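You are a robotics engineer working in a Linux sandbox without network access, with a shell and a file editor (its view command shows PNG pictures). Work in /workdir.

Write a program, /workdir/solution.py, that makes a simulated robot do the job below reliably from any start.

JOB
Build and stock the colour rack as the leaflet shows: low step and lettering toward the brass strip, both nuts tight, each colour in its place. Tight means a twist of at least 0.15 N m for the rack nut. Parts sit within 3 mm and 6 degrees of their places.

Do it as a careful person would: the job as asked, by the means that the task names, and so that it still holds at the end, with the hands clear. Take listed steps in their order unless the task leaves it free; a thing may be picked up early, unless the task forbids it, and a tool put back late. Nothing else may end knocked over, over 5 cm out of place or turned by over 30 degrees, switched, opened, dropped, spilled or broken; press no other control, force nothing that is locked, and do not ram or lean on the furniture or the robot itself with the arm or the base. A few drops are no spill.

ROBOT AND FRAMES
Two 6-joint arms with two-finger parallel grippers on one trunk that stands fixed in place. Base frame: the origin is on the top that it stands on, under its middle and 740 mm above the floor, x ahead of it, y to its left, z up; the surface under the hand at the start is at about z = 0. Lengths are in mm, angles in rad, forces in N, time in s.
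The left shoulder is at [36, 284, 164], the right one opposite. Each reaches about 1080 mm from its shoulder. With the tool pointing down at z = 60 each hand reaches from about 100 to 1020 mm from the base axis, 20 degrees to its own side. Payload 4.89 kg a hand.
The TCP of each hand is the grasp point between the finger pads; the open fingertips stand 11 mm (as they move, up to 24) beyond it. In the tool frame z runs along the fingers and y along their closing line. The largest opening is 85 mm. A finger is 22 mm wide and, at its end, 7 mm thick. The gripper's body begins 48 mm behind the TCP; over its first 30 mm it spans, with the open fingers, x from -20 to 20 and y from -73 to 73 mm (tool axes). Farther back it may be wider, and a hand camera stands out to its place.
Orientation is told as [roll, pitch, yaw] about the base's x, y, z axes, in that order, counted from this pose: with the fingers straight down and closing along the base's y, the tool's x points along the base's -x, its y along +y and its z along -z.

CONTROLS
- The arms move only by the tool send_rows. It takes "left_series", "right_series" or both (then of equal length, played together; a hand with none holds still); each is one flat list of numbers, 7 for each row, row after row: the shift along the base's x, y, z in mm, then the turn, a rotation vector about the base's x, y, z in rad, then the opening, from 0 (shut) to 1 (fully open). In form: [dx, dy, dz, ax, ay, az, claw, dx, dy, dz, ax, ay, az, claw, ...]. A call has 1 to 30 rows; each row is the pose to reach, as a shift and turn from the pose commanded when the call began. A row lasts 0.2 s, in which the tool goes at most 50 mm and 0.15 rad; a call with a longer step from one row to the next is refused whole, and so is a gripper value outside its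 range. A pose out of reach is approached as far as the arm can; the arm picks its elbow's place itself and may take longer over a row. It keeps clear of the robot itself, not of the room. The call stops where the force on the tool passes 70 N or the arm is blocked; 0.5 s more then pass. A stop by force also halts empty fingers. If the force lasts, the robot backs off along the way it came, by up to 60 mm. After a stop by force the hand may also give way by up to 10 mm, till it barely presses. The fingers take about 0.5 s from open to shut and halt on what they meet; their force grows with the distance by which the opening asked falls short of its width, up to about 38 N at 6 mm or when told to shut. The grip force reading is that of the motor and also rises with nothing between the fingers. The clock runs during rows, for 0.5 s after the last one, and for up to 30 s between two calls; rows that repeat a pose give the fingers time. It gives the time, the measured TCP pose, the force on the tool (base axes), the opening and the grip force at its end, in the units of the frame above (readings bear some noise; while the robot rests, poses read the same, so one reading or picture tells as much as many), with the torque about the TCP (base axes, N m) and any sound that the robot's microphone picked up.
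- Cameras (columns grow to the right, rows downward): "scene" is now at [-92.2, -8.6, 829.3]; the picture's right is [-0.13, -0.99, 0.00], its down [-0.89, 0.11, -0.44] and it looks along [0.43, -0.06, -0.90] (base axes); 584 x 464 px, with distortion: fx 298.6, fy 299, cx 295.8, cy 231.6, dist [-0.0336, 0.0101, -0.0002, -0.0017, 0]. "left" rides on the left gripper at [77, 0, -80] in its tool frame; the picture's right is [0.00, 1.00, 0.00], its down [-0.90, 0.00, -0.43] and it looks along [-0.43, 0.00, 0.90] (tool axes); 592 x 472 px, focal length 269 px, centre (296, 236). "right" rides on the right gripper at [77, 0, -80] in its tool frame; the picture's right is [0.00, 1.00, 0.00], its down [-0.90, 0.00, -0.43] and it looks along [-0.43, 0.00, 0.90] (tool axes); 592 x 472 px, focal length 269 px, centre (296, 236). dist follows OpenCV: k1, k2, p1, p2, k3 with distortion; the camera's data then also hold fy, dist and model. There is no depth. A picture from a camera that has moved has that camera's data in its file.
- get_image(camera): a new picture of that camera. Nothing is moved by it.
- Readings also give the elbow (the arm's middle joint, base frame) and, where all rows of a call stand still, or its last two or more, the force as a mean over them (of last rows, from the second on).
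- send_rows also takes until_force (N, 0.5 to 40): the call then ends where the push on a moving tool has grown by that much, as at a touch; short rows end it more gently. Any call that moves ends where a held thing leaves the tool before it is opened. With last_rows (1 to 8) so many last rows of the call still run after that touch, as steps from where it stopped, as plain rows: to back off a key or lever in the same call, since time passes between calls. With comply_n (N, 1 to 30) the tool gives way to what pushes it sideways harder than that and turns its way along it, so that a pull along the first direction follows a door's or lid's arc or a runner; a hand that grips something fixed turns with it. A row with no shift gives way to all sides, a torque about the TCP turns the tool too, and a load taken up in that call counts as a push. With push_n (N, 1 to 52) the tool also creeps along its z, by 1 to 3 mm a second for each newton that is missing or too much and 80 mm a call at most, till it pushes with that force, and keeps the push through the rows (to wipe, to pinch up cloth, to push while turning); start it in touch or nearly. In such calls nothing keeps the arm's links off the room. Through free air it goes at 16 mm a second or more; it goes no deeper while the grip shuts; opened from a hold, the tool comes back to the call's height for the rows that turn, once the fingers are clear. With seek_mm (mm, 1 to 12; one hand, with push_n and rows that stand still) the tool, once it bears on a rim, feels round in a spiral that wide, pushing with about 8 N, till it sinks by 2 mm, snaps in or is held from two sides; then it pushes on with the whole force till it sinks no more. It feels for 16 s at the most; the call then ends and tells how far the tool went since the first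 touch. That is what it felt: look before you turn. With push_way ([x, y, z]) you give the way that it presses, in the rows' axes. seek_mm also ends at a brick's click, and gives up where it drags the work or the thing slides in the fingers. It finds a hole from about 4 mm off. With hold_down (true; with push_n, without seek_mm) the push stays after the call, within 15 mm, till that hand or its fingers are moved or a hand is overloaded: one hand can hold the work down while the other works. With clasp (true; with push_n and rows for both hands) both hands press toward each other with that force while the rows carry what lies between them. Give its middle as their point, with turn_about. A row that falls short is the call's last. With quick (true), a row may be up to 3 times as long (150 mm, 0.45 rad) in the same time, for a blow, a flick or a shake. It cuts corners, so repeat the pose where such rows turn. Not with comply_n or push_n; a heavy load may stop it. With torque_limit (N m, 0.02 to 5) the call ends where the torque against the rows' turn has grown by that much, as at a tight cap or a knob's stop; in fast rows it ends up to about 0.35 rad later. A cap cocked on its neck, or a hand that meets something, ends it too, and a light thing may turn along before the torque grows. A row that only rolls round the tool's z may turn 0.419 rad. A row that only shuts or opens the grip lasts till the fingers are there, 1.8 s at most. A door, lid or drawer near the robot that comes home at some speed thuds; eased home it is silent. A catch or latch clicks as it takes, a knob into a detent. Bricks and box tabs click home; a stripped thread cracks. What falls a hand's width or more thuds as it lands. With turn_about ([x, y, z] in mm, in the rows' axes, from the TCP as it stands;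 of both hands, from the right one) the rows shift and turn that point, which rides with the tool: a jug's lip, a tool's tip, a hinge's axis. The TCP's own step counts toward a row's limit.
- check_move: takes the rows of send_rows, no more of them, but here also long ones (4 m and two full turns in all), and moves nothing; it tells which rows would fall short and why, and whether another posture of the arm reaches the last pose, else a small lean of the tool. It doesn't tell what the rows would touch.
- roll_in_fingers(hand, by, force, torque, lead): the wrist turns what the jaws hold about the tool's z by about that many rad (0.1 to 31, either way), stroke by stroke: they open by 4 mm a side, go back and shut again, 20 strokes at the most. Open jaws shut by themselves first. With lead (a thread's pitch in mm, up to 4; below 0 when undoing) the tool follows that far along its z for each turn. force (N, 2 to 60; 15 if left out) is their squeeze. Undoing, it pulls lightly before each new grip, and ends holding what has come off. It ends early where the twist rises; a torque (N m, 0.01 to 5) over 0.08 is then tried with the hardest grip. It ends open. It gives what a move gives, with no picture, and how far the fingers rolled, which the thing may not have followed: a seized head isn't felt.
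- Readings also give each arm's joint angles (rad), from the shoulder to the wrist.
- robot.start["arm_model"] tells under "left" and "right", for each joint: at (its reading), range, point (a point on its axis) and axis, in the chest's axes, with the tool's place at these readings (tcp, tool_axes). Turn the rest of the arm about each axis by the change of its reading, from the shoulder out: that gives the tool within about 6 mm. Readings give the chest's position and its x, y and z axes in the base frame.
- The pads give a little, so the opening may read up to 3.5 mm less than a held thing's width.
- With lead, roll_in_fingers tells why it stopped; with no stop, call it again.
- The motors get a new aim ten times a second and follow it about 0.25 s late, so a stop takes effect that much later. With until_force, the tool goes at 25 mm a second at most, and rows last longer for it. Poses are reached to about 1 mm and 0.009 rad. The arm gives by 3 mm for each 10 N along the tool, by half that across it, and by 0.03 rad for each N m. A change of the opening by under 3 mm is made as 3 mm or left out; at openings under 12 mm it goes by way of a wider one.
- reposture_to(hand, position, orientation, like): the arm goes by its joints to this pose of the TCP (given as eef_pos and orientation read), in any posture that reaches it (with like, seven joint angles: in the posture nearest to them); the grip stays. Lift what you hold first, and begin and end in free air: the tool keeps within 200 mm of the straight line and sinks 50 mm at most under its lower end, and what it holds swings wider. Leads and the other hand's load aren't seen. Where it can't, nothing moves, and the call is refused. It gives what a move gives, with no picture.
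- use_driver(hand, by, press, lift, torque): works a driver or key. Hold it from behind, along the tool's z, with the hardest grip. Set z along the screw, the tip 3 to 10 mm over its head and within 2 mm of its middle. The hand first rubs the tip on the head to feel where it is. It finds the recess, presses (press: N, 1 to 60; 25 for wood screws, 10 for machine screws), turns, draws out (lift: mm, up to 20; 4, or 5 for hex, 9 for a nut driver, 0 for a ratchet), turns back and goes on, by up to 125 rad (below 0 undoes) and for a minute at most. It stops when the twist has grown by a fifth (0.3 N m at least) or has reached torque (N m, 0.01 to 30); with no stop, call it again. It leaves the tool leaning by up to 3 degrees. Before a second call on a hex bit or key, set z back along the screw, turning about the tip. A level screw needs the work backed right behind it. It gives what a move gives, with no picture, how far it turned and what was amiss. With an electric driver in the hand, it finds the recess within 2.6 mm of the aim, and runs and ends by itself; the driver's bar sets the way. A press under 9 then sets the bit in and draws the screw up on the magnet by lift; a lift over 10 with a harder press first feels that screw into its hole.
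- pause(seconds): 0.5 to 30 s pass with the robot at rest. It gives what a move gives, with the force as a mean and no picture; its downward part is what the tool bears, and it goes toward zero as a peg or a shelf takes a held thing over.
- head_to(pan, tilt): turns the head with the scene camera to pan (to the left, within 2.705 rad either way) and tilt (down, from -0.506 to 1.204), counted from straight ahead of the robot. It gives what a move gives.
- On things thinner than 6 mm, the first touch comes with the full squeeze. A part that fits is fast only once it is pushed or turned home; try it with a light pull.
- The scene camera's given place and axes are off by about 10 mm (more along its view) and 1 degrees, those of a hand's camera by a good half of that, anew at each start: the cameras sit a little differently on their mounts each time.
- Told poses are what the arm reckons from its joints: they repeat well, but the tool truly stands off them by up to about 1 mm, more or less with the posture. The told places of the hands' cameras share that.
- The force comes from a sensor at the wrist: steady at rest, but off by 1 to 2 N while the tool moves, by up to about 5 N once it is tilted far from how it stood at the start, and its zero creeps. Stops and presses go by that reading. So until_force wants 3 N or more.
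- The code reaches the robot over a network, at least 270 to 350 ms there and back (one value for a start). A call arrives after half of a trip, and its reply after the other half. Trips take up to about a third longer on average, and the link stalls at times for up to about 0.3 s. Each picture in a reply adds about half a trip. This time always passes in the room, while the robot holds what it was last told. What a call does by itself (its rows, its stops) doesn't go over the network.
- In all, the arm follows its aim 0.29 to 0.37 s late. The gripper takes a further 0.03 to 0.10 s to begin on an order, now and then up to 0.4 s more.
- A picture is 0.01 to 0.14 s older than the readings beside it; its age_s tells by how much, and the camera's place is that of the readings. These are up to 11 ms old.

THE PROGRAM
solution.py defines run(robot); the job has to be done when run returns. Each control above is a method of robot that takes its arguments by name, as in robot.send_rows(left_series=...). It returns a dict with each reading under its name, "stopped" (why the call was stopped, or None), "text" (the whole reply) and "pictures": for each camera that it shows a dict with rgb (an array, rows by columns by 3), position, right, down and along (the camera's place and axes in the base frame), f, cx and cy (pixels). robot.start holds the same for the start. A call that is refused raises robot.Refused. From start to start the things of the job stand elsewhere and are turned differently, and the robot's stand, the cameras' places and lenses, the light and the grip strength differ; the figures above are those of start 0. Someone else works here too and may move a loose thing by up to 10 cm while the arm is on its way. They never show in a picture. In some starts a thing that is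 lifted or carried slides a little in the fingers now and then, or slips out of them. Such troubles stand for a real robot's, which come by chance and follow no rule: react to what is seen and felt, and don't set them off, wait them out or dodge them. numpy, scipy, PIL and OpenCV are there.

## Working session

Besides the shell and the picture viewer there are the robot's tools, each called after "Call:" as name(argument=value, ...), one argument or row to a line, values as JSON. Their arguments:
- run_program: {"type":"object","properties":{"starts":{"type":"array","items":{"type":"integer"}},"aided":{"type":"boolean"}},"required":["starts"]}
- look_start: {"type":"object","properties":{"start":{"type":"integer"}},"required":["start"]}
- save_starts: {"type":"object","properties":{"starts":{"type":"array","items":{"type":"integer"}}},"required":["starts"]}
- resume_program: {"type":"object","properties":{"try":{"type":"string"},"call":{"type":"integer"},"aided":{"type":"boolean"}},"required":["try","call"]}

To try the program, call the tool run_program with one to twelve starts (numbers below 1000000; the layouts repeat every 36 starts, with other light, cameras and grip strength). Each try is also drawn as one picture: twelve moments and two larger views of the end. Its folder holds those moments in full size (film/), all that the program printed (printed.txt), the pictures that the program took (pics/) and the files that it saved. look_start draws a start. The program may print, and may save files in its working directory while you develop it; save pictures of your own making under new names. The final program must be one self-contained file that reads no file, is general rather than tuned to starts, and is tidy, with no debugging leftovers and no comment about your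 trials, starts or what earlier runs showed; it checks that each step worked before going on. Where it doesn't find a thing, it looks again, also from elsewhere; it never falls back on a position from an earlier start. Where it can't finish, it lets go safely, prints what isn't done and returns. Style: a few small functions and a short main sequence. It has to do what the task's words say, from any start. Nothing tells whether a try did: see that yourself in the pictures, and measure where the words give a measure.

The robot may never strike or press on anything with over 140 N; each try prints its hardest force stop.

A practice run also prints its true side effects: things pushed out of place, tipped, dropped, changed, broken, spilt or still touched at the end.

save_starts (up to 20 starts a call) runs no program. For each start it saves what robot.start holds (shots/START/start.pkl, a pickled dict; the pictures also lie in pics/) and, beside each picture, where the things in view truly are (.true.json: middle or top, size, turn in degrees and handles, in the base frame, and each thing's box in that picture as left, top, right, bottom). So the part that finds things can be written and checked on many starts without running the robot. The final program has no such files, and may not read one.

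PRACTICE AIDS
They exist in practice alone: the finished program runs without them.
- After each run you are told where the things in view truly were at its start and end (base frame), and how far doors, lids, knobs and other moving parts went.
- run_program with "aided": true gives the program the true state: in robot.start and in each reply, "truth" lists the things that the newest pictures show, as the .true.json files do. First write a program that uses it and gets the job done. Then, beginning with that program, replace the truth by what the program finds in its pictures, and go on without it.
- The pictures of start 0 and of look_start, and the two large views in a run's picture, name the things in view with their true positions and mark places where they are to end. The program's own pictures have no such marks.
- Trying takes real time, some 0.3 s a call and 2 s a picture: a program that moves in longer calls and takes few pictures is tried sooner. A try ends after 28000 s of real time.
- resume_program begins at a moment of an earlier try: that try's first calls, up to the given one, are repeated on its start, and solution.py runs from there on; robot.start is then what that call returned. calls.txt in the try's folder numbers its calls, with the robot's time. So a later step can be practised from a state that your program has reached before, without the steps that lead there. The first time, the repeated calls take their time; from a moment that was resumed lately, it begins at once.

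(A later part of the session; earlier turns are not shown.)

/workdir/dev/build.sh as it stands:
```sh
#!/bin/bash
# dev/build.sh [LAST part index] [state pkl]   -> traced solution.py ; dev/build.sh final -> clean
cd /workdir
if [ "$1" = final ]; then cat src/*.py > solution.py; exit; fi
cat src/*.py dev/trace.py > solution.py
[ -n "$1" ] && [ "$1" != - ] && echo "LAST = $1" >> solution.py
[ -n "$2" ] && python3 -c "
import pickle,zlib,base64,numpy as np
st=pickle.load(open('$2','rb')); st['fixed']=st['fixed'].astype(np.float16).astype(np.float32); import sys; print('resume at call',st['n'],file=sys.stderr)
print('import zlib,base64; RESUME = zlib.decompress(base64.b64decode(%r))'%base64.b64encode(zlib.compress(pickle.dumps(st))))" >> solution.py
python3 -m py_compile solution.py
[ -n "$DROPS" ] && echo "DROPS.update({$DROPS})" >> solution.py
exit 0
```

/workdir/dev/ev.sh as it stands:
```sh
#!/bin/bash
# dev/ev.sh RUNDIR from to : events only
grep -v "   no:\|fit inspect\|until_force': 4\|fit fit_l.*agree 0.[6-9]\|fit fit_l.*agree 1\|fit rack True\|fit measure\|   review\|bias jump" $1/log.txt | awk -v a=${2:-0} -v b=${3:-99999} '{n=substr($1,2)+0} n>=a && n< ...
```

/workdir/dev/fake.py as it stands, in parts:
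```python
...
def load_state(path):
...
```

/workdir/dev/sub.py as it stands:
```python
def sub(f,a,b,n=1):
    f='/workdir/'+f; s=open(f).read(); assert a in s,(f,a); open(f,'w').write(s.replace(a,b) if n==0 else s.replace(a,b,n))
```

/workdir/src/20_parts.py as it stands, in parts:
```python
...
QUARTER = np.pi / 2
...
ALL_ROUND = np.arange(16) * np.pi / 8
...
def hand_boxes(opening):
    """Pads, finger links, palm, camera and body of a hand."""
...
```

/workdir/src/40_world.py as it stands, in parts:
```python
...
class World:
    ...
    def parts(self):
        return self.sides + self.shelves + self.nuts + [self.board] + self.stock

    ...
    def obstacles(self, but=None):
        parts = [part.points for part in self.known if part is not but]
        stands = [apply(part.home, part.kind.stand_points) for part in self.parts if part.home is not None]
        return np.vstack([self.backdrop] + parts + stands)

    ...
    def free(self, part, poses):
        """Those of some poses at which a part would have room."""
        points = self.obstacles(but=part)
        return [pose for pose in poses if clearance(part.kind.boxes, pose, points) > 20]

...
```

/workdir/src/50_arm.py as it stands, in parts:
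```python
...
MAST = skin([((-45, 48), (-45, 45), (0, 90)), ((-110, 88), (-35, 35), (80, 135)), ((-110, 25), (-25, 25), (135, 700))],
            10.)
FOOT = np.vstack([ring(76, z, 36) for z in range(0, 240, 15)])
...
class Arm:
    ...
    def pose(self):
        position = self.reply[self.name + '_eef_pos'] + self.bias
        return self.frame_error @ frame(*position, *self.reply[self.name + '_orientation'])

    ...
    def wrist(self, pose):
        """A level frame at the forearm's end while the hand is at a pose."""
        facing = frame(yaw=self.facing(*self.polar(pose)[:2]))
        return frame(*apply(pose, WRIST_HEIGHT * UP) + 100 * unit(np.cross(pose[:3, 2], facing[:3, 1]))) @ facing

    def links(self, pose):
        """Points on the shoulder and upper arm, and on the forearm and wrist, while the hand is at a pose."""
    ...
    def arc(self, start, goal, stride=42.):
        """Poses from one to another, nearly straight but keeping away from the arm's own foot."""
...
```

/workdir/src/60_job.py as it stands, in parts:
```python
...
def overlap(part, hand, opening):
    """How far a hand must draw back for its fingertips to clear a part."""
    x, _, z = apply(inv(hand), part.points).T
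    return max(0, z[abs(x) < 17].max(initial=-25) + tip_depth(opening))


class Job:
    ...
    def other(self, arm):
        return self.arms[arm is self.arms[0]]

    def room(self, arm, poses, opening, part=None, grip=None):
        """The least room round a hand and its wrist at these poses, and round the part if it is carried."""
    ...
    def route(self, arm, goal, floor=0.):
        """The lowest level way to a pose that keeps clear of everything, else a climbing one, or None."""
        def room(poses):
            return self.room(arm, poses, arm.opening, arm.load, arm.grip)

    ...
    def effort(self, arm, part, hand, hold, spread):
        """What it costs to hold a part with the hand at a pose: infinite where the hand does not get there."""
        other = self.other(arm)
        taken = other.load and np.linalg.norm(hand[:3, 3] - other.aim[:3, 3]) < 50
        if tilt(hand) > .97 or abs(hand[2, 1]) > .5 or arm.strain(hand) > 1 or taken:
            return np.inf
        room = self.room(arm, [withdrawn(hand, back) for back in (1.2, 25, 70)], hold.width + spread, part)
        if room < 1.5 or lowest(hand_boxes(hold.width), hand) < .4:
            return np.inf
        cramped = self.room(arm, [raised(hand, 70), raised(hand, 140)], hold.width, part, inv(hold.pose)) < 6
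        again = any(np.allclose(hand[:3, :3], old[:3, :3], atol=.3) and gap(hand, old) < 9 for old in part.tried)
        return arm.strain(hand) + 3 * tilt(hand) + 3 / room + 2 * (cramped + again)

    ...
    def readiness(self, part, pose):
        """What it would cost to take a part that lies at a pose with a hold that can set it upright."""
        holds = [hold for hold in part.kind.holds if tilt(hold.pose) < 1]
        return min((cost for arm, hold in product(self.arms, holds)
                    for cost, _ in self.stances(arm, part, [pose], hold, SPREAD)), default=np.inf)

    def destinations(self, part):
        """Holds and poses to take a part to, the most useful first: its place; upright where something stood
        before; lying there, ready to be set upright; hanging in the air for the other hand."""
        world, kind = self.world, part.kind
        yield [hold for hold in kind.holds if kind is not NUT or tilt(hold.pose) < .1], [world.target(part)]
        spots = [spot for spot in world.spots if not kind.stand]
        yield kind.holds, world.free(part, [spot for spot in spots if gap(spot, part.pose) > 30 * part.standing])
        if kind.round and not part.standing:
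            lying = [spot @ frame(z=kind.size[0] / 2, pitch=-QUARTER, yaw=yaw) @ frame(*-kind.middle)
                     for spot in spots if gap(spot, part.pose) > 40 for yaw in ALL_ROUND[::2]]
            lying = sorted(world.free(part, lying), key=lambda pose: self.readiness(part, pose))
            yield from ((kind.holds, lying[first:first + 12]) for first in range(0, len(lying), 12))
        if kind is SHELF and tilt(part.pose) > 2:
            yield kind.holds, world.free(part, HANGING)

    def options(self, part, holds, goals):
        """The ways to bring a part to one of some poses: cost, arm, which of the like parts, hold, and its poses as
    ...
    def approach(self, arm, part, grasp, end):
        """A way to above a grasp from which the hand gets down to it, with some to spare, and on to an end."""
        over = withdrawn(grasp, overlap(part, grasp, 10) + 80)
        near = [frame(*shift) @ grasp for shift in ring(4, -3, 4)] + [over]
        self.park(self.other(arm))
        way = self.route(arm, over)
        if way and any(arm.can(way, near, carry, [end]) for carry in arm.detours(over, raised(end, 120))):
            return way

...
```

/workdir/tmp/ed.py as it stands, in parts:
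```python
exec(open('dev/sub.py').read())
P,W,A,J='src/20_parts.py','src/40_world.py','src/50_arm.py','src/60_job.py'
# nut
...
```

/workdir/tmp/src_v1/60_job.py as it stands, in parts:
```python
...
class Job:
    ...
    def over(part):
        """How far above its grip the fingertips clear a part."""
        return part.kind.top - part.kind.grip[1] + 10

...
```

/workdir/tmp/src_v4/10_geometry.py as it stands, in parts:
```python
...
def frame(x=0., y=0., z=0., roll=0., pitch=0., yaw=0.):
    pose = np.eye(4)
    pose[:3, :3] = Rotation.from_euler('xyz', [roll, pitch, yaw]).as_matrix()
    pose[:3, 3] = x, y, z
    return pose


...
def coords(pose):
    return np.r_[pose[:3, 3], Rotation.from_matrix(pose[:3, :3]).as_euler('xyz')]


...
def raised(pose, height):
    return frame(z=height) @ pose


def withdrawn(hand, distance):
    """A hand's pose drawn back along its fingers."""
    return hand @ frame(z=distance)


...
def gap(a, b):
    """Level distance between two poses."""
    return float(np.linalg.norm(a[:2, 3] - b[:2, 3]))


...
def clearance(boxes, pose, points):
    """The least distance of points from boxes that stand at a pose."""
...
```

Call:
resume_program(
  try="038_start14",
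  call=363,
  aided=true,
)

```text
start 14: the program ran to its end; ended at 1680 s after 436 calls; force stops 0; side effects: none; picture: runs/043_start14/film.png
truly, at the start (base frame, mm): marble plinth middle [367.0, -112.0, 9.0], turned -88.0 degrees; stepped side middle [258.0, 159.0, 62.0], turned -92.0 degrees; stepped side middle [256.0, 107.0, 62.0], turned -92.0 degrees; rack shelf middle [304.0, -308.0, 6.0], turned 0.0 degrees; rack shelf middle [268.0, -386.0, 6.0], turned -4.0 degrees; back board middle [576.0, -335.0, 69.0], turned -120.0 degrees; gold glitter pot middle [204.0, -53.0, 13.0], turned -94.0 degrees; pink glitter pot middle [118.0, -133.0, 13.0], turned 39.0 degrees; silver glitter pot middle [123.0, -214.0, 13.0], turned -54.0 degrees; teal glitter pot middle [195.0, 29.0, 13.0], turned -76.0 degrees; black powder jar middle [341.0, 287.0, 21.0], turned 149.0 degrees; beige powder jar middle [11.0, 217.0, 21.0], turned -151.0 degrees; purple powder jar middle [181.0, 358.0, 21.0], turned 18.0 degrees; yellow powder jar middle [178.0, 226.0, 21.0], turned -39.0 degrees; red lacquer bottle middle [381.0, 147.0, 34.0], turned -159.0 degrees; orange lacquer bottle middle [99.0, 167.0, 34.0], turned -62.0 degrees
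truly, at the end (base frame, mm): marble plinth middle [367.0, -112.0, 9.0], turned -88.0 degrees; stepped side middle [366.0, 2.0, 64.0], turned -89.0 degrees; stepped side middle [373.0, -226.0, 64.0], turned -89.0 degrees; rack shelf middle [313.0, -113.0, 44.0], turned -89.0 degrees; rack shelf middle [360.0, -112.0, 72.0], turned -89.0 degrees; rack shelf middle [407.0, -111.0, 99.0], turned 92.0 degrees; back board middle [440.0, -111.0, 139.0], turned -88.0 degrees; gold glitter pot middle [204.0, -53.0, 13.0], turned -94.0 degrees; pink glitter pot middle [118.0, -133.0, 13.0], turned 39.0 degrees; silver glitter pot middle [123.0, -214.0, 13.0], turned -54.0 degrees; teal glitter pot middle [195.0, 29.0, 13.0], turned -76.0 degrees; black powder jar middle [341.0, 287.0, 21.0], turned 149.0 degrees; beige powder jar middle [11.0, 217.0, 21.0], turned -151.0 degrees; purple powder jar middle [181.0, 358.0, 21.0], turned 18.0 degrees; yellow powder jar middle [178.0, 226.0, 21.0], turned -39.0 degrees; red lacquer bottle middle [381.0, 147.0, 34.0], turned -159.0 degrees
Stopped: dev stop.
Not in the rack: red bottle, orange bottle, green bottle, blue bottle, black jar, beige jar, purple jar, yellow jar, gold pot, pink pot, silver pot, teal pot
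```

```bash
cd /workdir && cut -c1-200 runs/043_start14/log.txt | grep -v " no: " | head -150
```

```text
[363 0s] ==== part 5 nut
[377 575s] find nut True (array([434.97, 124.29,  11.5 ]), 'tilt 1.57')
[386 595s]    fit fit_loose nut left agree 0.49 [0.64 0.14 0.02] [-221.  -29.   -0.]
[386 595s]    fit fit_level nut left agree 0.51 [ 0.08 -0.39  0.  ] [  0.   0. -35.]
[386 595s]    fit fit_loose nut left agree 0.80 [ 0.15  0.82 -1.95] [357.  49.   0.]
[386 595s]    fit fit_level nut left agree 0.80 [-0.1   0.13  0.  ] [ 0.  0. -7.]
[386 595s]    fit fit_loose nut left agree 0.81 [-0.3   0.69  2.16] [352.  48.   0.]
[386 595s]    fit fit_level nut left agree 0.80 [-0.16 -0.04  0.  ] [  0.   0. -15.]
[389 608s]  LOOKED nut [435.09 122.32  11.5 ] tilt 90 truth None
[393 625s]  plan left hand [434.35 127.77  31.44  -0.     0.     1.71] w 22.6 goal [ 310.09 -308.81   31.44   -0.      0.     -0.01]
[394 625s]    fit fit_level nut left agree 1.00 [0.06 0.12 0.  ] [0. 0. 0.]
[396 628s]    fit fit_level nut left agree 0.86 [ 0.03  0.59 -0.  ] [ 0.  0. -7.]
[399 632s]    fit fit_level nut left agree 0.87 [-0.19 -0.06 -0.  ] [ 0.  0. -5.]
[400 634s]  picked, opening 22.0 F [-0.3, -0.7, 1.4]
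[407 650s]    send_rows {'until_force': 4} z 31.0 F [-0.8, -0.8, 1.8] open 22.0 stopped in row 13 (left hand): the force on the tool changed by as much as was asked; the  {} 
[407 650s]  lower: True calls 2 [ 0.25 -0.04 -0.66] F [-0.8, -0.8, 1.8]
[423 693s]    review gold pot 0.56
[423 693s]    review silver pot 0.44
[423 693s] find silver pot False (array([ 121.69, -214.86,   13.  ]), 'tilt 0.00')
[423 693s] find nut True (array([ 303.59, -309.49,   11.5 ]), 'tilt 1.57')
[432 715s]    fit fit_loose nut right agree 0.87 [-1.26 -0.38  0.73] [41.  4.  0.]
[432 715s]    fit fit_level nut right agree 0.88 [-0.21 -0.18  0.  ] [  0.   0. -10.]
[432 715s]    fit fit_loose nut right agree 0.65 [-0.24 -0.23 -1.61] [-39.  32.   0.]
[432 715s]    fit fit_level nut right agree 0.65 [0.05 0.   0.  ] [ 0.  0. -2.]
[432 715s]    fit fit_loose nut right agree 0.64 [-0.23 -0.22  2.38] [-38.  32.   0.]
[432 715s]    fit fit_level nut right agree 0.65 [ 0.06  0.   -0.  ] [ 0.  0. -1.]
[435 726s]  LOOKED nut [ 304.11 -309.31   11.5 ] tilt 90 truth None
[440 764s]  plan left hand [ 309.61 -309.3    31.44   -0.     -0.      0.  ] w 22.6 goal [ 273.44 -386.73   31.44   -0.      0.     -0.07]
[441 764s]    fit fit_level nut left agree 1.00 [ 0.05 -0.02  0.  ] [0. 0. 4.]
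[443 766s]    fit fit_level nut left agree 0.94 [0.2  0.11 0.  ] [ 0.  0. -9.]
[446 770s]    fit fit_level nut left agree 0.92 [ 0.11  0.06 -0.  ] [  0.   0. -11.]
[447 772s]  picked, opening 22.0 F [-0.2, -0.4, 1.2]
[453 783s]  lower: True calls 2 [ 0.62 -0.68 -0.13] F [-0.4, 0.1, 4.4]
[483 839s]    review back board 0.51
[483 839s]    review silver pot 0.21
[483 839s] find silver pot False (array([ 121.69, -214.86,   13.  ]), 'tilt 0.00')
[483 839s] find nut True (array([ 267.96, -387.28,   11.5 ]), 'tilt 1.57')
[499 866s]    fit fit_loose nut right agree 0.91 [-1.99 -0.4   0.57] [ 4. 16. -0.]
[499 866s]    fit fit_level nut right agree 0.83 [-0.52 -0.01  0.  ] [  0.   0. -14.]
[499 866s]    fit fit_loose nut right agree 0.67 [-0.64 -0.45 -0.95] [ 8.  1. -0.]
[499 866s]    fit fit_level nut right agree 0.70 [ 0.04 -0.26  0.  ] [ 0.  0. -3.]
[499 866s]    fit fit_loose nut right agree 0.56 [ 0.14 -0.28  1.86] [-19. 163.   0.]
[499 866s]    fit fit_level nut right agree 0.69 [-1.01  0.07  0.  ] [  0.   0. -18.]
[502 876s]  LOOKED nut [ 268.04 -386.94   11.5 ] tilt 90 truth None
[506 892s]  plan right hand [ 286.02 -388.51   27.68    0.     -0.65    3.05] w 22.6 goal [ 260.03 -530.77   24.55    0.      0.92   -0.14]
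[507 892s]    fit fit_level nut right agree 0.96 [-0.04 -0.33  0.  ] [ 0.  0. -1.]
[509 894s]    fit fit_level nut right agree 0.89 [-0.48  0.64  0.  ] [  0.   0. -22.]
[512 898s]    fit fit_level nut right agree 0.73 [-0.09 -0.11  0.  ] [  0.   0. -54.]
[513 900s]  picked, opening 22.4 F [-0.3, 1.5, 0.2]
[520 921s]    send_rows {'until_force': 4} z 24.6 F [0.8, 0.0, 1.0] open 22.4 stopped in row 13 (right hand): the force on the tool changed by as much as was asked; the {} 
[520 921s]  lower: True calls 2 [-0.09 -0.55  0.35] F [0.8, 0.0, 1.0]
[531 940s] find nut True (array([ 244.43, -527.64,    8.2 ]), 'tilt 0.31')
[550 964s]    fit fit_loose nut right agree 0.96 [-1.58 -0.37 -0.86] [ -2. 275.   0.]
[550 964s]    fit fit_level nut right agree 0.96 [-0.28 -0.23 -0.  ] [0. 0. 0.]
[550 964s]    fit fit_loose nut right agree 0.78 [ 0.77 -0.49 -2.44] [-242.  323.    0.]
[550 964s]    fit fit_level nut right agree 0.75 [ 0.03  0.02 -0.  ] [ 0.  0. 15.]
[550 964s]    fit fit_loose nut right agree 0.78 [ 0.74 -0.54  1.5 ] [-241.  321.   -0.]
[550 964s]    fit fit_level nut right agree 0.76 [ 0.01  0.01 -0.  ] [-0.  0. 21.]
[550 964s]  LOOKED nut [ 244.63 -529.07    6.5 ] tilt 0 truth None
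[554 996s]  plan left hand [338.81 210.69  27.94   0.     0.     0.79] w 22.6 goal [404.17   2.66 133.79   0.     0.     0.03]
[555 996s]    fit fit_level nut left agree 0.95 [0.36 0.76 0.  ] [0. 0. 0.]
[557 998s]    fit fit_level nut left agree 0.96 [-0.25 -0.07  0.  ] [0. 0. 0.]
[560 1002s]    fit fit_level nut left agree 0.95 [0.28 0.02 0.  ] [0. 0. 0.]
[561 1004s]  picked, opening 22.8 F [-0.6, 0.0, 1.3]
[566 1012s]    fit rack True left agree 0.97 [-0.05  0.19  0.29] [0. 0. 0.]
[566 1012s]    fit fit_held nut left agree 1.00 [-0.63 -0.04  0.07] [-0.  0.  0.]
[568 1017s]    send_rows {'until_force': 4} z 138.1 F [-0.6, -0.3, 1.6] open 22.8 stopped in row 12 (left hand): the force on the tool changed by as much as was asked; the  {} 
[568 1017s]  lower: True calls 2 [0.06 0.13 4.27] F [-0.6, -0.3, 1.6]
[570 1087s]    roll_in_fingers {'hand': 'left', 'by': 25, 'force': 60, 'torque': 0.19, 'lead': 0.8} z 136.6 F [-0.2, -0.4, 0.3] open 34.8  {'fingers rolled': 19.024, 'strokes': 7} fingers rolled: 19.0
[571 1151s]    roll_in_fingers {'hand': 'left', 'by': 25, 'force': 60, 'torque': 0.185, 'lead': 0.8} z 134.1 F [-0.6, -0.7, 0.8] open 34.8  {'fingers rolled': 15.708, 'strokes': 6} fingers rolled: 15.
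[572 1186s]    roll_in_fingers {'hand': 'left', 'by': 25, 'force': 60, 'torque': 0.18, 'lead': 0.8} z 133.1 F [-0.2, -0.3, 0.2] open 34.4 the twist at the wrist rose to the torque asked for {'fingers 
[573 1199s]    roll_in_fingers {'hand': 'left', 'by': 1.5, 'force': 60, 'torque': 0.3, 'lead': 0.8} z 133.1 F [-0.4, -0.5, 1.0] open 34.4 the twist at the wrist rose to the torque asked for {'fingers 
[576 1202s]    fit rack True left agree 0.88 [-0.32  0.91  0.  ] [0. 0. 5.]
[576 1202s]    fit inspect shelf left agree 0.88 [-0.79  0.32  0.  ] [0. 0. 1.]
[576 1202s]    fit inspect nut left agree 0.97 [-0.49 -0.7  -0.  ] [ 0.  0. -0.]
[576 1202s]  seated [-0.41 -1.31 -0.    0.    0.   -0.  ]
[576 1202s] ==== part 6 nut
[702 1297s]  plan right hand [ 249.   -533.27   27.41    0.      0.25   -0.77] w 22.6 goal [ 310.12 -306.93   27.41    0.      0.25    0.38]
[703 1297s]    fit fit_level nut right agree 0.96 [ 0.23  0.08 -0.  ] [0. 0. 0.]
[705 1299s]    fit fit_level nut right agree 0.96 [ 0.22 -0.06 -0.  ] [0. 0. 0.]
[708 1303s]    fit fit_level nut right agree 0.82 [ 0.28 -0.55 -0.  ] [0. 0. 0.]
[709 1305s]  picked, opening 22.8 F [-0.1, 2.4, 0.3]
[715 1318s]    send_rows {'until_force': 4} z 27.0 F [0.2, 1.2, 1.1] open 22.8 stopped in row 13 (right hand): the force on the tool changed by as much as was asked; the {} 
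[715 1318s]  lower: True calls 2 [ 0.35 -0.65 -0.23] F [0.2, 1.2, 1.1]
[726 1338s]    review silver pot 0.41
[726 1338s] find silver pot False (array([ 121.69, -214.86,   13.  ]), 'tilt 0.00')
[726 1338s] find nut True (array([ 304.02, -309.01,    7.49]), 'tilt 0.24')
[736 1365s]    fit fit_loose nut right agree 0.93 [-1.12 -0.01 -0.87] [-26. 259.  -0.]
[736 1365s]    fit fit_level nut right agree 0.95 [-0.1  0.   0. ] [0. 0. 0.]
[736 1365s]    fit fit_loose nut right agree 0.67 [ 0.02  0.18 -3.06] [ 40. 273.   0.]
[736 1365s]    fit fit_level nut right agree 0.68 [ 0.09 -0.1   0.  ] [ 0.  0. -5.]
[736 1365s]    fit fit_loose nut right agree 0.67 [0.2  0.16 0.91] [ 24. 227.   0.]
[736 1365s]    fit fit_level nut right agree 0.69 [0.04 0.06 0.  ] [  0.   0. -12.]
[739 1376s]  LOOKED nut [ 304.14 -309.86    6.5 ] tilt 0 truth None
[743 1390s]  plan right hand [ 304.14 -309.86   27.94   -0.     -0.      0.51] w 22.6 goal [ 410.55 -223.52  134.08    0.      0.      0.03]
[744 1390s]    fit fit_level nut right agree 0.86 [0.46 0.37 0.  ] [0. 0. 0.]
[746 1392s]    fit fit_level nut right agree 0.93 [-0.07  0.01  0.  ] [0. 0. 0.]
[749 1395s]    fit fit_level nut right agree 0.93 [0.43 0.19 0.  ] [0. 0. 0.]
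[750 1398s]  picked, opening 22.4 F [-0.4, 1.5, 0.7]
[755 1404s]    fit rack True right agree 0.92 [-0.36  0.15 -0.25] [ 0.  0. -1.]
[755 1404s]    fit fit_held nut right agree 0.97 [-0.16  0.    0.29] [-0.  0. -0.]
[757 1410s]    send_rows {'until_force': 4} z 137.5 F [-0.8, 2.0, 0.6] open 22.4 stopped in row 11 (right hand): the force on the tool changed by as much as was asked; the {} 
[757 1410s]  lower: True calls 2 [ 0.   -0.04  4.13] F [-0.8, 2.0, 0.6]
[759 1478s]    roll_in_fingers {'hand': 'right', 'by': 25, 'force': 60, 'torque': 0.19, 'lead': 0.8} z 135.1 F [-0.5, 2.0, -0.3] open 34.4  {'fingers rolled': 18.151, 'strokes': 7} fingers rolled: 18.
[760 1543s]    roll_in_fingers {'hand': 'right', 'by': 25, 'force': 60, 'torque': 0.185, 'lead': 0.8} z 131.7 F [-0.7, 1.9, -0.1] open 34.4  {'fingers rolled': 15.708, 'strokes': 6} fingers rolled: 15
[762 1581s]    roll_in_fingers {'hand': 'right', 'by': 25, 'force': 60, 'torque': 0.18, 'lead': 0.8} z 131.4 F [-0.6, 2.0, -0.4] open 34.4 the twist at the wrist rose to the torque asked for {'fingers
[764 1595s]    roll_in_fingers {'hand': 'right', 'by': 1.5, 'force': 60, 'torque': 0.3, 'lead': 0.8} z 132.4 F [0.0, 1.8, 0.2] open 34.4 the twist at the wrist rose to the torque asked for {'fingers r
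[767 1598s]    fit rack True right agree 0.86 [-0.94 -1.    0.44] [ 0.  0. -6.]
[767 1598s]    fit inspect shelf right agree 0.95 [ 0.28 -0.26  0.  ] [0. 0. 1.]
[767 1598s]    fit inspect nut right agree 0.93 [ 0.25 -0.61 -0.  ] [ 0.  0. -0.]
[767 1598s]  seated [ 0.73 -0.8  -0.    0.    0.   -0.  ]
[767 1598s] ==== part 7 back board
[770 1603s]  plan right hand [ 574.54 -335.6   123.59   -0.03    0.      1.05] w 4 goal [ 438.63 -110.53  194.98    0.      0.      1.6 ]
[771 1603s]    fit fit_level back board right agree 0.82 [0.97 3.27 0.  ] [ 0.  0. -0.]
[773 1605s]    fit fit_level back board right agree 0.77 [-0.01  0.01  0.  ] [-0.  0. -1.]
[776 1611s]  picked, opening 4.0 F [-0.4, 1.8, 0.0]
[781 1621s]    fit rack True right agree 0.97 [ 0.28 -0.17  0.07] [0. 0. 1.]
[788 1651s]    fit fit_held back board left agree 0.85 [-3.24  0.    1.8 ] [-0. -3. -0.]
[788 1651s]  HELD 0.85 [-3.24  0.    1.8  -0.   -0.   -0.  ]
[790 1658s]    send_rows {'until_force': 4} z 194.2 F [0.8, 1.7, 0.2] open 4.0 stopped in row 23 (right hand): the force on the tool changed by as much as was asked; the {} 
[790 1658s]  lower: True calls 2 [-0.06  0.04  1.09] F [0.8, 1.7, 0.2]
[796 1668s]    fit rack True right agree 0.90 [-0.08  0.32 -0.24] [0. 0. 0.]
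[796 1668s]    fit inspect back board right agree 0.92 [0.84 0.   0.21] [-21.  -3.  -5.]
[796 1668s]    fit inspect side right agree 0.89 [ 0.31 -0.01  0.  ] [0. 0. 3.]
[796 1668s]    fit inspect side right agree 0.75 [0.27 0.11 0.  ] [ 0.  0. -1.]
[796 1668s]    fit inspect shelf right agree 0.99 [-0.04  0.28  0.  ] [ 0.  0. -2.]
[796 1668s]    fit inspect shelf right agree 1.00 [0.02 0.   0.  ] [ 0.  0. -0.]
[796 1668s]    fit inspect shelf right agree 1.00 [ 0.07 -0.16  0.  ] [0. 0. 1.]
[796 1668s]    fit inspect back board right agree 0.92 [-0.16  1.8   0.  ] [0. 0. 1.]
[796 1668s]  seated [1.43 2.01 0.   0.   0.   0.03]
```

```bash
cd /workdir && grep " no: " runs/043_start14/log.txt | cut -c1-150 | awk '{print}' | sed -n '1,12p;60,64p'; grep -c " no: " runs/043_start14/log.txt; cat > tmp/t6.py <<'EOF'
exec(open('dev/fake.py').read())
j=load_state('tmp/s14.pkl'); w=j.world; p=w.parts[5]
for a in j.arms: a.aim=a.parking
print([s[:2,3].round() for s in w.spots])
def first(j,p):
    for k,dest in enumerate(j.destinations(p)):
        o=sorted(j.options(p,*dest),key=lambda o:o[0]); print('  dest',k,len(dest[1]),len(o))
        for c,arm,loose,hold,start,goal in o[:60]:
            grasp=start@hold.pose; over=withdrawn(grasp,overlap(p,grasp,10)+80); arm.reply=dict(arm.reply); arm.reply[arm.name+'_opening']=85
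            if j.route(arm,over): return k,c,arm,hold,start,goal
for xy,yaw in (((435,122.3),1.71),((435,122.3),1.71+np.pi),):
    p.pose=frame(*xy,11.5,pitch=-QUARTER,yaw=yaw)@frame(z=-6.5); print('==',xy,yaw,'top toward',p.pose[:3,2].round())
    for n in range(4):
        t=time.time(); r=first(j,p)
        if not r: print('none'); break
        k,c,arm,hold,start,goal=r
        print(k,'%.1f'%c,arm.name,'w',hold.width,coords(start@hold.pose),'->',coords(goal@hold.pose),'%.1fs'%(time.time()-t), 'ready',j.readiness(p,goal))
        p.pose=goal
        if k==0: break
EOF
python3 tmp/t6.py
```

```text
[456 786s]    no: left hand would fall short: row 5, 6, 7, 8 (row 5: the arm would meet the other arm; short by 33.0 mm and 0.0 
[457 786s]    no: left hand would fall short: row 5, 6, 7, 8, 9 (row 5: the arm would meet the other arm; short by 33.0 mm and 0
[458 786s]    no: left hand would fall short: row 5, 6, 7, 8 (row 5: the arm would meet the other arm; short by 33.0 mm and 0.0 
[459 786s]    no: left hand would fall short: row 4, 5, 6, 7, 8 (row 4: the arm would meet the other arm; short by 13.0 mm and 0
[460 786s]    no: left hand would fall short: row 4, 5, 6, 7, 8, 9 (row 4: the arm would meet the other arm; short by 13.0 mm an
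[461 786s]    no: left hand would fall short: row 4, 5, 6, 7, 8 (row 4: the arm would meet the other arm; short by 13.0 mm and 0
[463 793s]    no: left hand would fall short: row 5, 6, 7, 8 (row 5: the arm would meet the other arm; short by 14.0 mm and 0.0 
[464 793s]    no: left hand would fall short: row 5, 6, 7, 8 (row 5: the arm would meet the other arm; short by 14.0 mm and 0.0 
[465 793s]    no: left hand would fall short: row 5, 6, 7, 8 (row 5: the arm would meet the other arm; short by 14.0 mm and 0.0 
[466 793s]    no: left hand would fall short: row 5, 6, 7, 8 (row 5: the arm would meet the other arm; short by 35.0 mm and 0.0 
[467 793s]    no: left hand would fall short: row 5, 6, 7, 8 (row 5: the arm would meet the other arm; short by 35.0 mm and 0.0 
[468 793s]    no: left hand would fall short: row 5, 6, 7, 8 (row 5: the arm would meet the other arm; short by 35.0 mm and 0.0 
[621 1218s]    no: right hand would fall short: row 8, 9, 10, 11 (row 8: the arm would meet the robot's body; short by 32.0 mm an
[622 1218s]    no: right hand would fall short: row 8, 9, 10, 11 (row 8: the arm would meet the robot's body; short by 32.0 mm an
[623 1218s]    no: right hand would fall short: row 8, 9, 10, 11 (row 8: the arm would meet the robot's body; short by 32.0 mm an
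[625 1218s]    no: right hand would fall short: row 8, 9, 10, 11 (row 8: the arm would meet the robot's body; short by 32.0 mm an
[626 1218s]    no: right hand would fall short: row 8, 9, 10, 11 (row 8: the arm would meet the robot's body; short by 32.0 mm an
119
[array([ 305., -309.]), array([ 268., -386.]), array([ 244., -528.]), array([437., 109.])]
== (435, 122.3) 1.71 top toward [ 0. -1.  0.]
  dest 0 1 0
  dest 1 4 0
  dest 2 12 8
2 1.7 left w 22.6 [435.763 116.853  31.445  -0.      0.     -1.432] -> [ 310.089 -308.805   31.445   -0.       0.      -0.005] 6.8s ready 3.731757037218981
  dest 0 1 0
  dest 1 4 4
  dest 2 12 10
2 1.9 left w 22.6 [ 310.089 -308.805   31.445   -0.       0.      -0.005] -> [ 273.444 -386.734   31.445   -0.       0.      -0.07 ] 21.2s ready 3.4176155214525044
  dest 0 1 0
  dest 1 4 4
1 6.9 right w 22.6 [ 285.963 -387.617   27.683    0.      -0.65     3.071] -> [ 260.027 -530.77    24.55     0.       0.921   -0.144] 2.8s ready 1.0631883624455662
  dest 0 1 60
0 1.4 left w 22.6 [338.807 210.689  27.945   0.      0.      0.785] -> [404.167   2.66  133.788   0.      0.      0.026] 7.0s ready 0.2987100988748671
== (435, 122.3) 4.851592653589793 top toward [-0.  1.  0.]
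  dest 0 1 0
  dest 1 4 0
  dest 2 12 8
2 2.3 left w 22.6 [434.237 127.747  31.445   0.      0.      1.71 ] -> [ 310.089 -308.805   31.445   -0.       0.      -0.005] 7.3s ready 3.731757037218981
  dest 0 1 0
  dest 1 4 4
  dest 2 12 10
2 1.9 left w 22.6 [ 310.089 -308.805   31.445   -0.       0.      -0.005] -> [ 273.444 -386.734   31.445   -0.       0.      -0.07 ] 23.5s ready 3.4176155214525044
  dest 0 1 0
  dest 1 4 4
1 6.9 right w 22.6 [ 285.963 -387.617   27.683    0.      -0.65     3.071] -> [ 260.027 -530.77    24.55     0.       0.921   -0.144] 2.4s ready 1.0631883624455662
  dest 0 1 60
0 1.4 left w 22.6 [338.807 210.689  27.945   0.      0.      0.785] -> [404.167   2.66  133.788   0.      0.      0.026] 5.5s ready 0.2987100988748671
```

```bash
cd /workdir && cat > tmp/t6b.py <<'EOF'
exec(open('dev/fake.py').read())
j=load_state('tmp/s14.pkl'); w=j.world; p=w.parts[5]
for a in j.arms: a.aim=a.parking
p.pose=frame(304.1,-309.3,11.5,pitch=-QUARTER,yaw=0)@frame(z=-6.5); print(p.pose[:3,2])
for yaw in (0,np.pi):
  p.pose=frame(304.1,-309.3,11.5,pitch=-QUARTER,yaw=yaw)@frame(z=-6.5); print(p.pose[:3,2])
  dest=list(j.destinations(p))[1]
  for c,arm,loose,hold,start,goal in sorted(j.options(p,*dest),key=lambda o:o[0]):
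    grasp=start@hold.pose; over=withdrawn(grasp,overlap(p,grasp,10)+80); arm.reply=dict(arm.reply); arm.reply[arm.name+'_opening']=85
    print('%.1f'%c,arm.name,coords(grasp),coords(goal@hold.pose),'room over',j.room(arm,[over],85),[round(j.room(arm,[raised(over,h)],85),1) for h in (30,60,120,200,300)],'route',j.route(arm,over) is not None)
EOF
python3 tmp/t6b.py
```

```text
[-1.  0.  0.]
[-1.  0.  0.]
[ 1. -0.  0.]
8.1 right [ 324.717 -309.3     24.162   -0.       0.921   -0.   ] [ 263.948 -374.336   27.117    0.      -0.65    -1.249] room over 0.0 [9.5, 26.3, 26.6, 26.4, 26.9] route False
8.3 right [ 324.717 -309.3     24.162   -0.       0.921   -0.   ] [ 304.523 -321.439   27.117    0.      -0.65     1.566] room over 0.0 [9.5, 26.3, 26.6, 26.4, 26.9] route False
9.6 left [ 322.15  -309.3     27.683    0.      -0.65     3.142] [ 256.98  -518.764   24.55    -0.       0.921    0.641] room over 5.894211456493821 [22.9, 28.0, 28.0, 28.0, 28.0] route False
11.5 left [ 322.15  -309.3     27.683    0.      -0.65     3.142] [ 289.67  -302.506   24.55     0.       0.921    2.744] room over 5.894211456493821 [22.9, 28.0, 28.0, 28.0, 28.0] route False
```

```bash
cd /workdir && python3 - <<'EOF'
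exec(open('dev/sub.py').read())
sub('src/60_job.py','''        yield kind.holds, world.free(part, [spot for spot in spots if gap(spot, part.pose) > 30 * part.standing])
        if kind.round and not part.standing:
            lying = [spot @ frame(z=kind.size[0] / 2, pitch=-QUARTER, yaw=yaw) @ frame(*-kind.middle)
                     for spot in spots if gap(spot, part.pose) > 40 for yaw in ALL_ROUND[::2]]
            lying = sorted(world.free(part, lying), key=lambda pose: self.readiness(part, pose))
            yield from ((kind.holds, lying[first:first + 12]) for first in range(0, len(lying), 12))
''','''        upright = [spot for spot in spots if gap(spot, part.pose) > 30 * part.standing]
        lying = [spot @ frame(z=kind.size[0] / 2, pitch=-QUARTER, yaw=yaw) @ frame(*-kind.middle) for spot in spots
                 for yaw in ALL_ROUND[::2] if kind.round and not part.standing and gap(spot, part.pose) > 40]
        for poses, count in (upright, 3), (lying, 12):
            poses = sorted(world.free(part, poses), key=lambda pose: self.readiness(part, pose))
            yield from ((kind.holds, poses[first:first + count]) for first in range(0, len(poses), count))
''')
sub('src/60_job.py','''over = withdrawn(grasp, overlap(part, grasp, 10) + 80)''','''over = raised(withdrawn(grasp, overlap(part, grasp, 10) + 40), 40)''')
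sub('src/60_job.py','''"""What it would cost to take a part that lies at a pose with a hold that can set it upright."""''','''"""What it would cost to take a part from a pose with a hold that can set it upright."""''')
EOF
python3 tmp/t6.py; W=170 dev/ev.sh runs/038_start18 425 470 | head -20;  W=170 dev/ev.sh runs/038_start18 150 260 | head -40
```

```text
[array([ 305., -309.]), array([ 268., -386.]), array([ 244., -528.]), array([437., 109.])]
== (435, 122.3) 1.71 top toward [ 0. -1.  0.]
  dest 0 1 0
  dest 1 3 0
  dest 2 1 0
  dest 3 12 8
3 1.7 left w 22.6 [435.763 116.853  31.445  -0.      0.     -1.432] -> [ 310.089 -308.805   31.445   -0.       0.      -0.005] 29.2s ready 3.731757037218981
  dest 0 1 0
  dest 1 3 3
  dest 2 1 3
  dest 3 12 10
3 1.9 left w 22.6 [ 310.089 -308.805   31.445   -0.       0.      -0.005] -> [ 273.444 -386.734   31.445   -0.       0.      -0.07 ] 47.9s ready 3.4176155214525044
  dest 0 1 0
  dest 1 3 3
1 7.0 right w 22.6 [ 285.963 -387.617   27.683    0.      -0.65     3.071] -> [ 283.308 -381.221   24.55     0.       0.921    0.322] 24.2s ready 0.7740638739440074
  dest 0 1 80
0 1.4 left w 22.6 [338.807 210.689  27.945   0.      0.      0.785] -> [404.167   2.66  133.788   0.      0.      0.026] 7.8s ready 0.2987100988748671
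== (435, 122.3) 4.851592653589793 top toward [-0.  1.  0.]
  dest 0 1 0
  dest 1 3 0
  dest 2 1 0
  dest 3 12 8
3 2.3 left w 22.6 [434.237 127.747  31.445   0.      0.      1.71 ] -> [ 310.089 -308.805   31.445   -0.       0.      -0.005] 31.2s ready 3.731757037218981
  dest 0 1 0
  dest 1 3 3
  dest 2 1 3
  dest 3 12 10
3 1.9 left w 22.6 [ 310.089 -308.805   31.445   -0.       0.      -0.005] -> [ 273.444 -386.734   31.445   -0.       0.      -0.07 ] 49.6s ready 3.4176155214525044
  dest 0 1 0
  dest 1 3 3
1 7.0 right w 22.6 [ 285.963 -387.617   27.683    0.      -0.65     3.071] -> [ 283.308 -381.221   24.55     0.       0.921    0.322] 29.2s ready 0.7740638739440074
  dest 0 1 80
0 1.4 left w 22.6 [338.807 210.689  27.945   0.      0.      0.785] -> [404.167   2.66  133.788   0.      0.      0.026] 7.8s ready 0.2987100988748671
[425 896s] roll_in_fingers  z 133.0 F [0.2, -0.3, 0.2] open 34.6 {'fingers rolled': 15.708, 'strokes': 6} fingers rolled: 15.708 | strokes: 6
[426 930s] roll_in_fingers  z 132.6 F [0.1, -0.3, 0.6] open 34.6 the twist at the wrist rose to the torque asked for {'fingers rolled': 3.997, 'strokes': 4} fingers rolle
[429 933s] seated [-0.21 0.14 -0. 0. 0. 0. ]
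[429 933s] ==== part 6 nut
[429 933s] !! plan it is out of reach
[438 950s] find nut True (array([101.88, 0.32, 6.5 ]), 'tilt 0.00')
[441 966s] LOOKED nut [101.88 0.32 6.5 ] tilt 0 truth None
[441 966s] !! plan it is out of reach
[451 989s] find nut True (array([101.85, 0.29, 6.5 ]), 'tilt 0.00')
[454 1004s] LOOKED nut [101.85 0.29 6.5 ] tilt 0 truth None
[454 1004s] !! plan it is out of reach
[464 1027s] find nut True (array([101.84, 0.28, 6.5 ]), 'tilt 0.00')
[467 1042s] LOOKED nut [101.84 0.28 6.5 ] tilt 0 truth None
[467 1042s] !! plan it is out of reach
[154 318s] picked, opening 44.1 F [0.4, 0.2, 0.3]
[162 331s] fit fit_held shelf right agree 0.97 [-1.04 -0.04 0.16] [0. 6. 0.]
[172 348s] lower: True calls 2 [0.38 0.12 1.41] F [0.3, 0.1, 0.6]
[178 358s] seated [0.3 0.82 0. 0. 0. 0.47]
[178 358s] ==== part 3 shelf
[181 368s] plan right hand [ 360.88 -532.56 24.09 0. 0. 0.06] w 44 goal [ 400.9 -159.75 89.28 0. 0. -1.49]
[188 376s] picked, opening 44.1 F [0.6, 0.0, 0.0]
[195 387s] send_rows {} z 263.1 F [0.1, -0.3, 0.4] open 35.3 row 5 the held thing left the tool {'heard': 'thud'} 
[195 387s] !! travel the right hand did not arrive: row 5 the held thing left the tool
[207 406s] find shelf True (array([ 509.12, -217.76, 21.5 ]), 'tilt 0.25')
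[216 426s] fit fit_loose shelf right agree 0.51 [ 0.03 -0.26 -0.22] [-4. 2. 4.]
[216 426s] fit fit_level shelf right agree 0.51 [0. 0.02 0. ] [-0. 0. 0.]
[219 439s] LOOKED shelf [ 509.12 -217.49 21.26] tilt 14 truth (216, [418.0, -187.0, 45.0], -19.0, 14)
[223 453s] plan right hand [ 473.59 -203.27 51.25 -0.1 -0.02 -0.3 ] w 44 goal [ 404.32 -203.7 91.29 0. -0.25 1.65]
[224 453s] fit fit_level shelf right agree 0.54 [ 0.26 -0.24 0. ] [-0. 0. -1.]
[226 455s] fit fit_level shelf right agree 0.51 [ 0.12 -0.05 0. ] [0. 0. 1.]
[229 458s] fit fit_level shelf right agree 0.55 [-0.04 -0.25 -0. ] [-0. 0. -1.]
[230 460s] picked, opening 44.1 F [0.3, -0.3, 0.7]
[232 464s] !! travel the right hand has no free way
[233 467s] !! travel the right hand has no free way
[245 488s] find shelf True (array([ 462.75, -200.91, 33.1 ]), 'tilt 0.25')
[257 520s] LOOKED shelf [ 462.88 -201.12 32.82] tilt 14 truth (254, [418.0, -186.0, 45.0], -19.0, 14)
```

```bash
cd /workdir && cat > tmp/t6b.py <<'EOF'
exec(open('dev/fake.py').read())
j=load_state('tmp/s14.pkl'); w=j.world; p=w.parts[5]
for a in j.arms: a.aim=a.parking
def parts(arm,pose,opening):
    things=w.obstacles(); hand=hand_boxes(opening); upper,lower=arm.links(pose); other=j.other(arm)
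    feet=np.vstack([FOOT + (*arm.base, 0), FOOT + (*other.base, 0)])
    return np.round([clearance(hand,pose,things),clearance(hand,pose,MAST),clearance(hand,pose,upper),clearance(hand,pose,feet)-12,clearance(arm.wrist_boxes,arm.wrist(pose),things),clearance(arm.wrist_boxes,arm.wrist(pose),w.backdrop)],1)
for yaw in (np.pi,):
  p.pose=frame(304.1,-309.3,11.5,pitch=-QUARTER,yaw=yaw)@frame(z=-6.5); print(p.pose[:3,2])
  for c,arm,loose,hold,start,goal in sorted(j.options(p,p.kind.holds,w.spots),key=lambda o:o[0]):
    grasp=start@hold.pose; over=raised(withdrawn(grasp,overlap(p,grasp,10)+40),40); arm.reply=dict(arm.reply); arm.reply[arm.name+'_opening']=85
    print('%.1f'%c,arm.name,coords(grasp),overlap(p,grasp,10),'room over',parts(arm,over,85),[round(j.room(arm,[raised(over,h)],85),1) for h in (30,60,120,200,300)],'route',j.route(arm,over) is not None)
    b=raised(over,arm.aim[2,3]-over[2,3]); print([ (parts(arm,q,85).argmin(),parts(arm,q,85).min()) for q in arm.arc(arm.aim,b)[::3]])
EOF
python3 tmp/t6b.py
```

```text
[ 1. -0.  0.]
8.1 right [ 324.717 -309.3     24.162   -0.       0.921   -0.   ] 12.806768540891447 room over [ 0. 40. 40. 28. 40. 40.] [15.1, 28.0, 28.0, 28.0, 28.0] route False
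[(np.int64(3), np.float64(28.0)), (np.int64(3), np.float64(28.0)), (np.int64(3), np.float64(28.0)), (np.int64(3), np.float64(28.0)), (np.int64(3), np.float64(28.0)), (np.int64(3), np.float64(28.0)), (np.int64(3), np.float64(28.0)), (np.int64(3), np.float64(28.0)), (np.int64(3), np.float64(28.0)), (np.int64(3), np.float64(28.0))]
8.3 right [ 324.717 -309.3     24.162   -0.       0.921   -0.   ] 12.806768540891447 room over [ 0. 40. 40. 28. 40. 40.] [15.1, 28.0, 28.0, 28.0, 28.0] route False
[(np.int64(3), np.float64(28.0)), (np.int64(3), np.float64(28.0)), (np.int64(3), np.float64(28.0)), (np.int64(3), np.float64(28.0)), (np.int64(3), np.float64(28.0)), (np.int64(3), np.float64(28.0)), (np.int64(3), np.float64(28.0)), (np.int64(3), np.float64(28.0)), (np.int64(3), np.float64(28.0)), (np.int64(3), np.float64(28.0))]
9.6 left [ 322.15  -309.3     27.683    0.      -0.65     3.142] 14.02996672701294 room over [18.7 40.  40.  28.  36.9 36.9] [28.0, 28.0, 28.0, 28.0, 28.0] route False
[(np.int64(3), np.float64(28.0)), (np.int64(3), np.float64(28.0)), (np.int64(3), np.float64(28.0)), (np.int64(3), np.float64(28.0)), (np.int64(3), np.float64(28.0)), (np.int64(3), np.float64(28.0)), (np.int64(3), np.float64(28.0)), (np.int64(3), np.float64(28.0)), (np.int64(3), np.float64(28.0)), (np.int64(3), np.float64(28.0)), (np.int64(3), np.float64(28.0)), (np.int64(3), np.float64(28.0)), (np.int64(3), np.float64(28.0)), (np.int64(3), np.float64(28.0)), (np.int64(3), np.float64(28.0)), (np.int64(3), np.float64(28.0)), (np.int64(0), np.float64(10.1)), (np.int64(0), np.float64(0.0)), (np.int64(0), np.float64(0.0)), (np.int64(0), np.float64(0.0)), (np.int64(0), np.float64(0.0)), (np.int64(3), np.float64(28.0))]
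11.5 left [ 322.15  -309.3     27.683    0.      -0.65     3.142] 14.02996672701294 room over [18.7 40.  40.  28.  36.9 36.9] [28.0, 28.0, 28.0, 28.0, 28.0] route False
[(np.int64(3), np.float64(28.0)), (np.int64(3), np.float64(28.0)), (np.int64(3), np.float64(28.0)), (np.int64(3), np.float64(28.0)), (np.int64(3), np.float64(28.0)), (np.int64(3), np.float64(28.0)), (np.int64(3), np.float64(28.0)), (np.int64(3), np.float64(28.0)), (np.int64(3), np.float64(28.0)), (np.int64(3), np.float64(28.0)), (np.int64(3), np.float64(28.0)), (np.int64(3), np.float64(28.0)), (np.int64(3), np.float64(28.0)), (np.int64(3), np.float64(28.0)), (np.int64(3), np.float64(28.0)), (np.int64(3), np.float64(28.0)), (np.int64(0), np.float64(10.1)), (np.int64(0), np.float64(0.0)), (np.int64(0), np.float64(0.0)), (np.int64(0), np.float64(0.0)), (np.int64(0), np.float64(0.0)), (np.int64(3), np.float64(28.0))]
```

```bash
cd /workdir && python3 - <<'EOF'
exec(open('dev/sub.py').read())
sub('src/60_job.py','''        room = self.room(arm, [withdrawn(hand, back) for back in (1.2, 25, 70)], hold.width + spread, part)
''','''        way = [withdrawn(hand, 1.2), withdrawn(hand, 25), raised(withdrawn(hand, 55), 40)]
        room = self.room(arm, way, hold.width + spread, part)
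''')
EOF
timeout 300 python3 tmp/t6.py | head -12; dev/build.sh 7 runs/038_start18/state06.pkl
```

```text
[array([ 305., -309.]), array([ 268., -386.]), array([ 244., -528.]), array([437., 109.])]
== (435, 122.3) 1.71 top toward [ 0. -1.  0.]
  dest 0 1 0
  dest 1 3 0
  dest 2 1 0
  dest 3 12 8
3 1.7 left w 22.6 [435.763 116.853  31.445  -0.      0.     -1.432] -> [ 310.089 -308.805   31.445   -0.       0.      -0.005] 29.9s ready 3.731757037218981
  dest 0 1 0
  dest 1 3 4
  dest 2 1 3
  dest 3 12 10
3 1.9 left w 22.6 [ 310.089 -308.805   31.445   -0.       0.      -0.005] -> [ 273.444 -386.734   31.445   -0.       0.      -0.07 ] 52.5s ready 3.4176155214525044resume at call 429
```

Call:
resume_program(
  try="038_start18",
  call=429,
  aided=true,
)

```text
start 18: the program ran to its end; ended at 1504 s after 190 calls; force stops 0; side effects: none; picture: runs/044_start18/film.png
truly, at the start (base frame, mm): marble plinth middle [409.0, -160.0, 9.0], turned -85.0 degrees; stepped side middle [335.0, 86.0, 62.0], turned -84.0 degrees; stepped side middle [341.0, 34.0, 62.0], turned -84.0 degrees; rack shelf middle [388.0, -350.0, 6.0], turned -4.0 degrees; rack shelf middle [269.0, -431.0, 6.0], turned -175.0 degrees; rack shelf middle [362.0, -534.0, 6.0], turned 3.0 degrees; back board middle [651.0, -395.0, 69.0], turned -88.0 degrees; gold glitter pot middle [154.0, -19.0, 13.0], turned -130.0 degrees; pink glitter pot middle [174.0, -248.0, 13.0], turned 64.0 degrees; silver glitter pot middle [260.0, -280.0, 13.0], turned 67.0 degrees; teal glitter pot middle [109.0, -287.0, 13.0], turned -116.0 degrees; black powder jar middle [429.0, 185.0, 21.0], turned -72.0 degrees; beige powder jar middle [252.0, -109.0, 21.0], turned -80.0 degrees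; purple powder jar middle [198.0, 314.0, 21.0], turned 69.0 degrees; yellow powder jar middle [143.0, 230.0, 21.0], turned -89.0 degrees; red lacquer bottle middle [359.0, 151.0, 34.0], turned 10.0 degrees
truly, at the end (base frame, mm): marble plinth middle [409.0, -160.0, 9.0], turned -85.0 degrees; stepped side middle [402.0, -47.0, 64.0], turned -85.0 degrees; stepped side middle [422.0, -273.0, 64.0], turned -85.0 degrees; rack shelf middle [355.0, -165.0, 44.0], turned -85.0 degrees; rack shelf middle [449.0, -156.0, 99.0], turned 95.0 degrees; rack shelf middle [402.0, -161.0, 72.0], turned -85.0 degrees; back board middle [483.0, -154.0, 139.0], turned -85.0 degrees; gold glitter pot middle [154.0, -19.0, 13.0], turned -130.0 degrees; pink glitter pot middle [174.0, -248.0, 13.0], turned 64.0 degrees; silver glitter pot middle [260.0, -280.0, 13.0], turned 67.0 degrees; teal glitter pot middle [109.0, -287.0, 13.0], turned -116.0 degrees; black powder jar middle [429.0, 185.0, 21.0], turned -72.0 degrees; beige powder jar middle [252.0, -109.0, 21.0], turned -80.0 degrees; purple powder jar middle [198.0, 314.0, 21.0], turned 69.0 degrees; yellow powder jar middle [143.0, 230.0, 21.0], turned -89.0 degrees; red lacquer bottle middle [359.0, 151.0, 34.0], turned 10.0 degrees
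The nut: it is not where it was seen.
Stopped: dev stop.
Not in the rack: red bottle, orange bottle, green bottle, blue bottle, black jar, beige jar, purple jar, yellow jar, gold pot, pink pot, silver pot, teal pot
```

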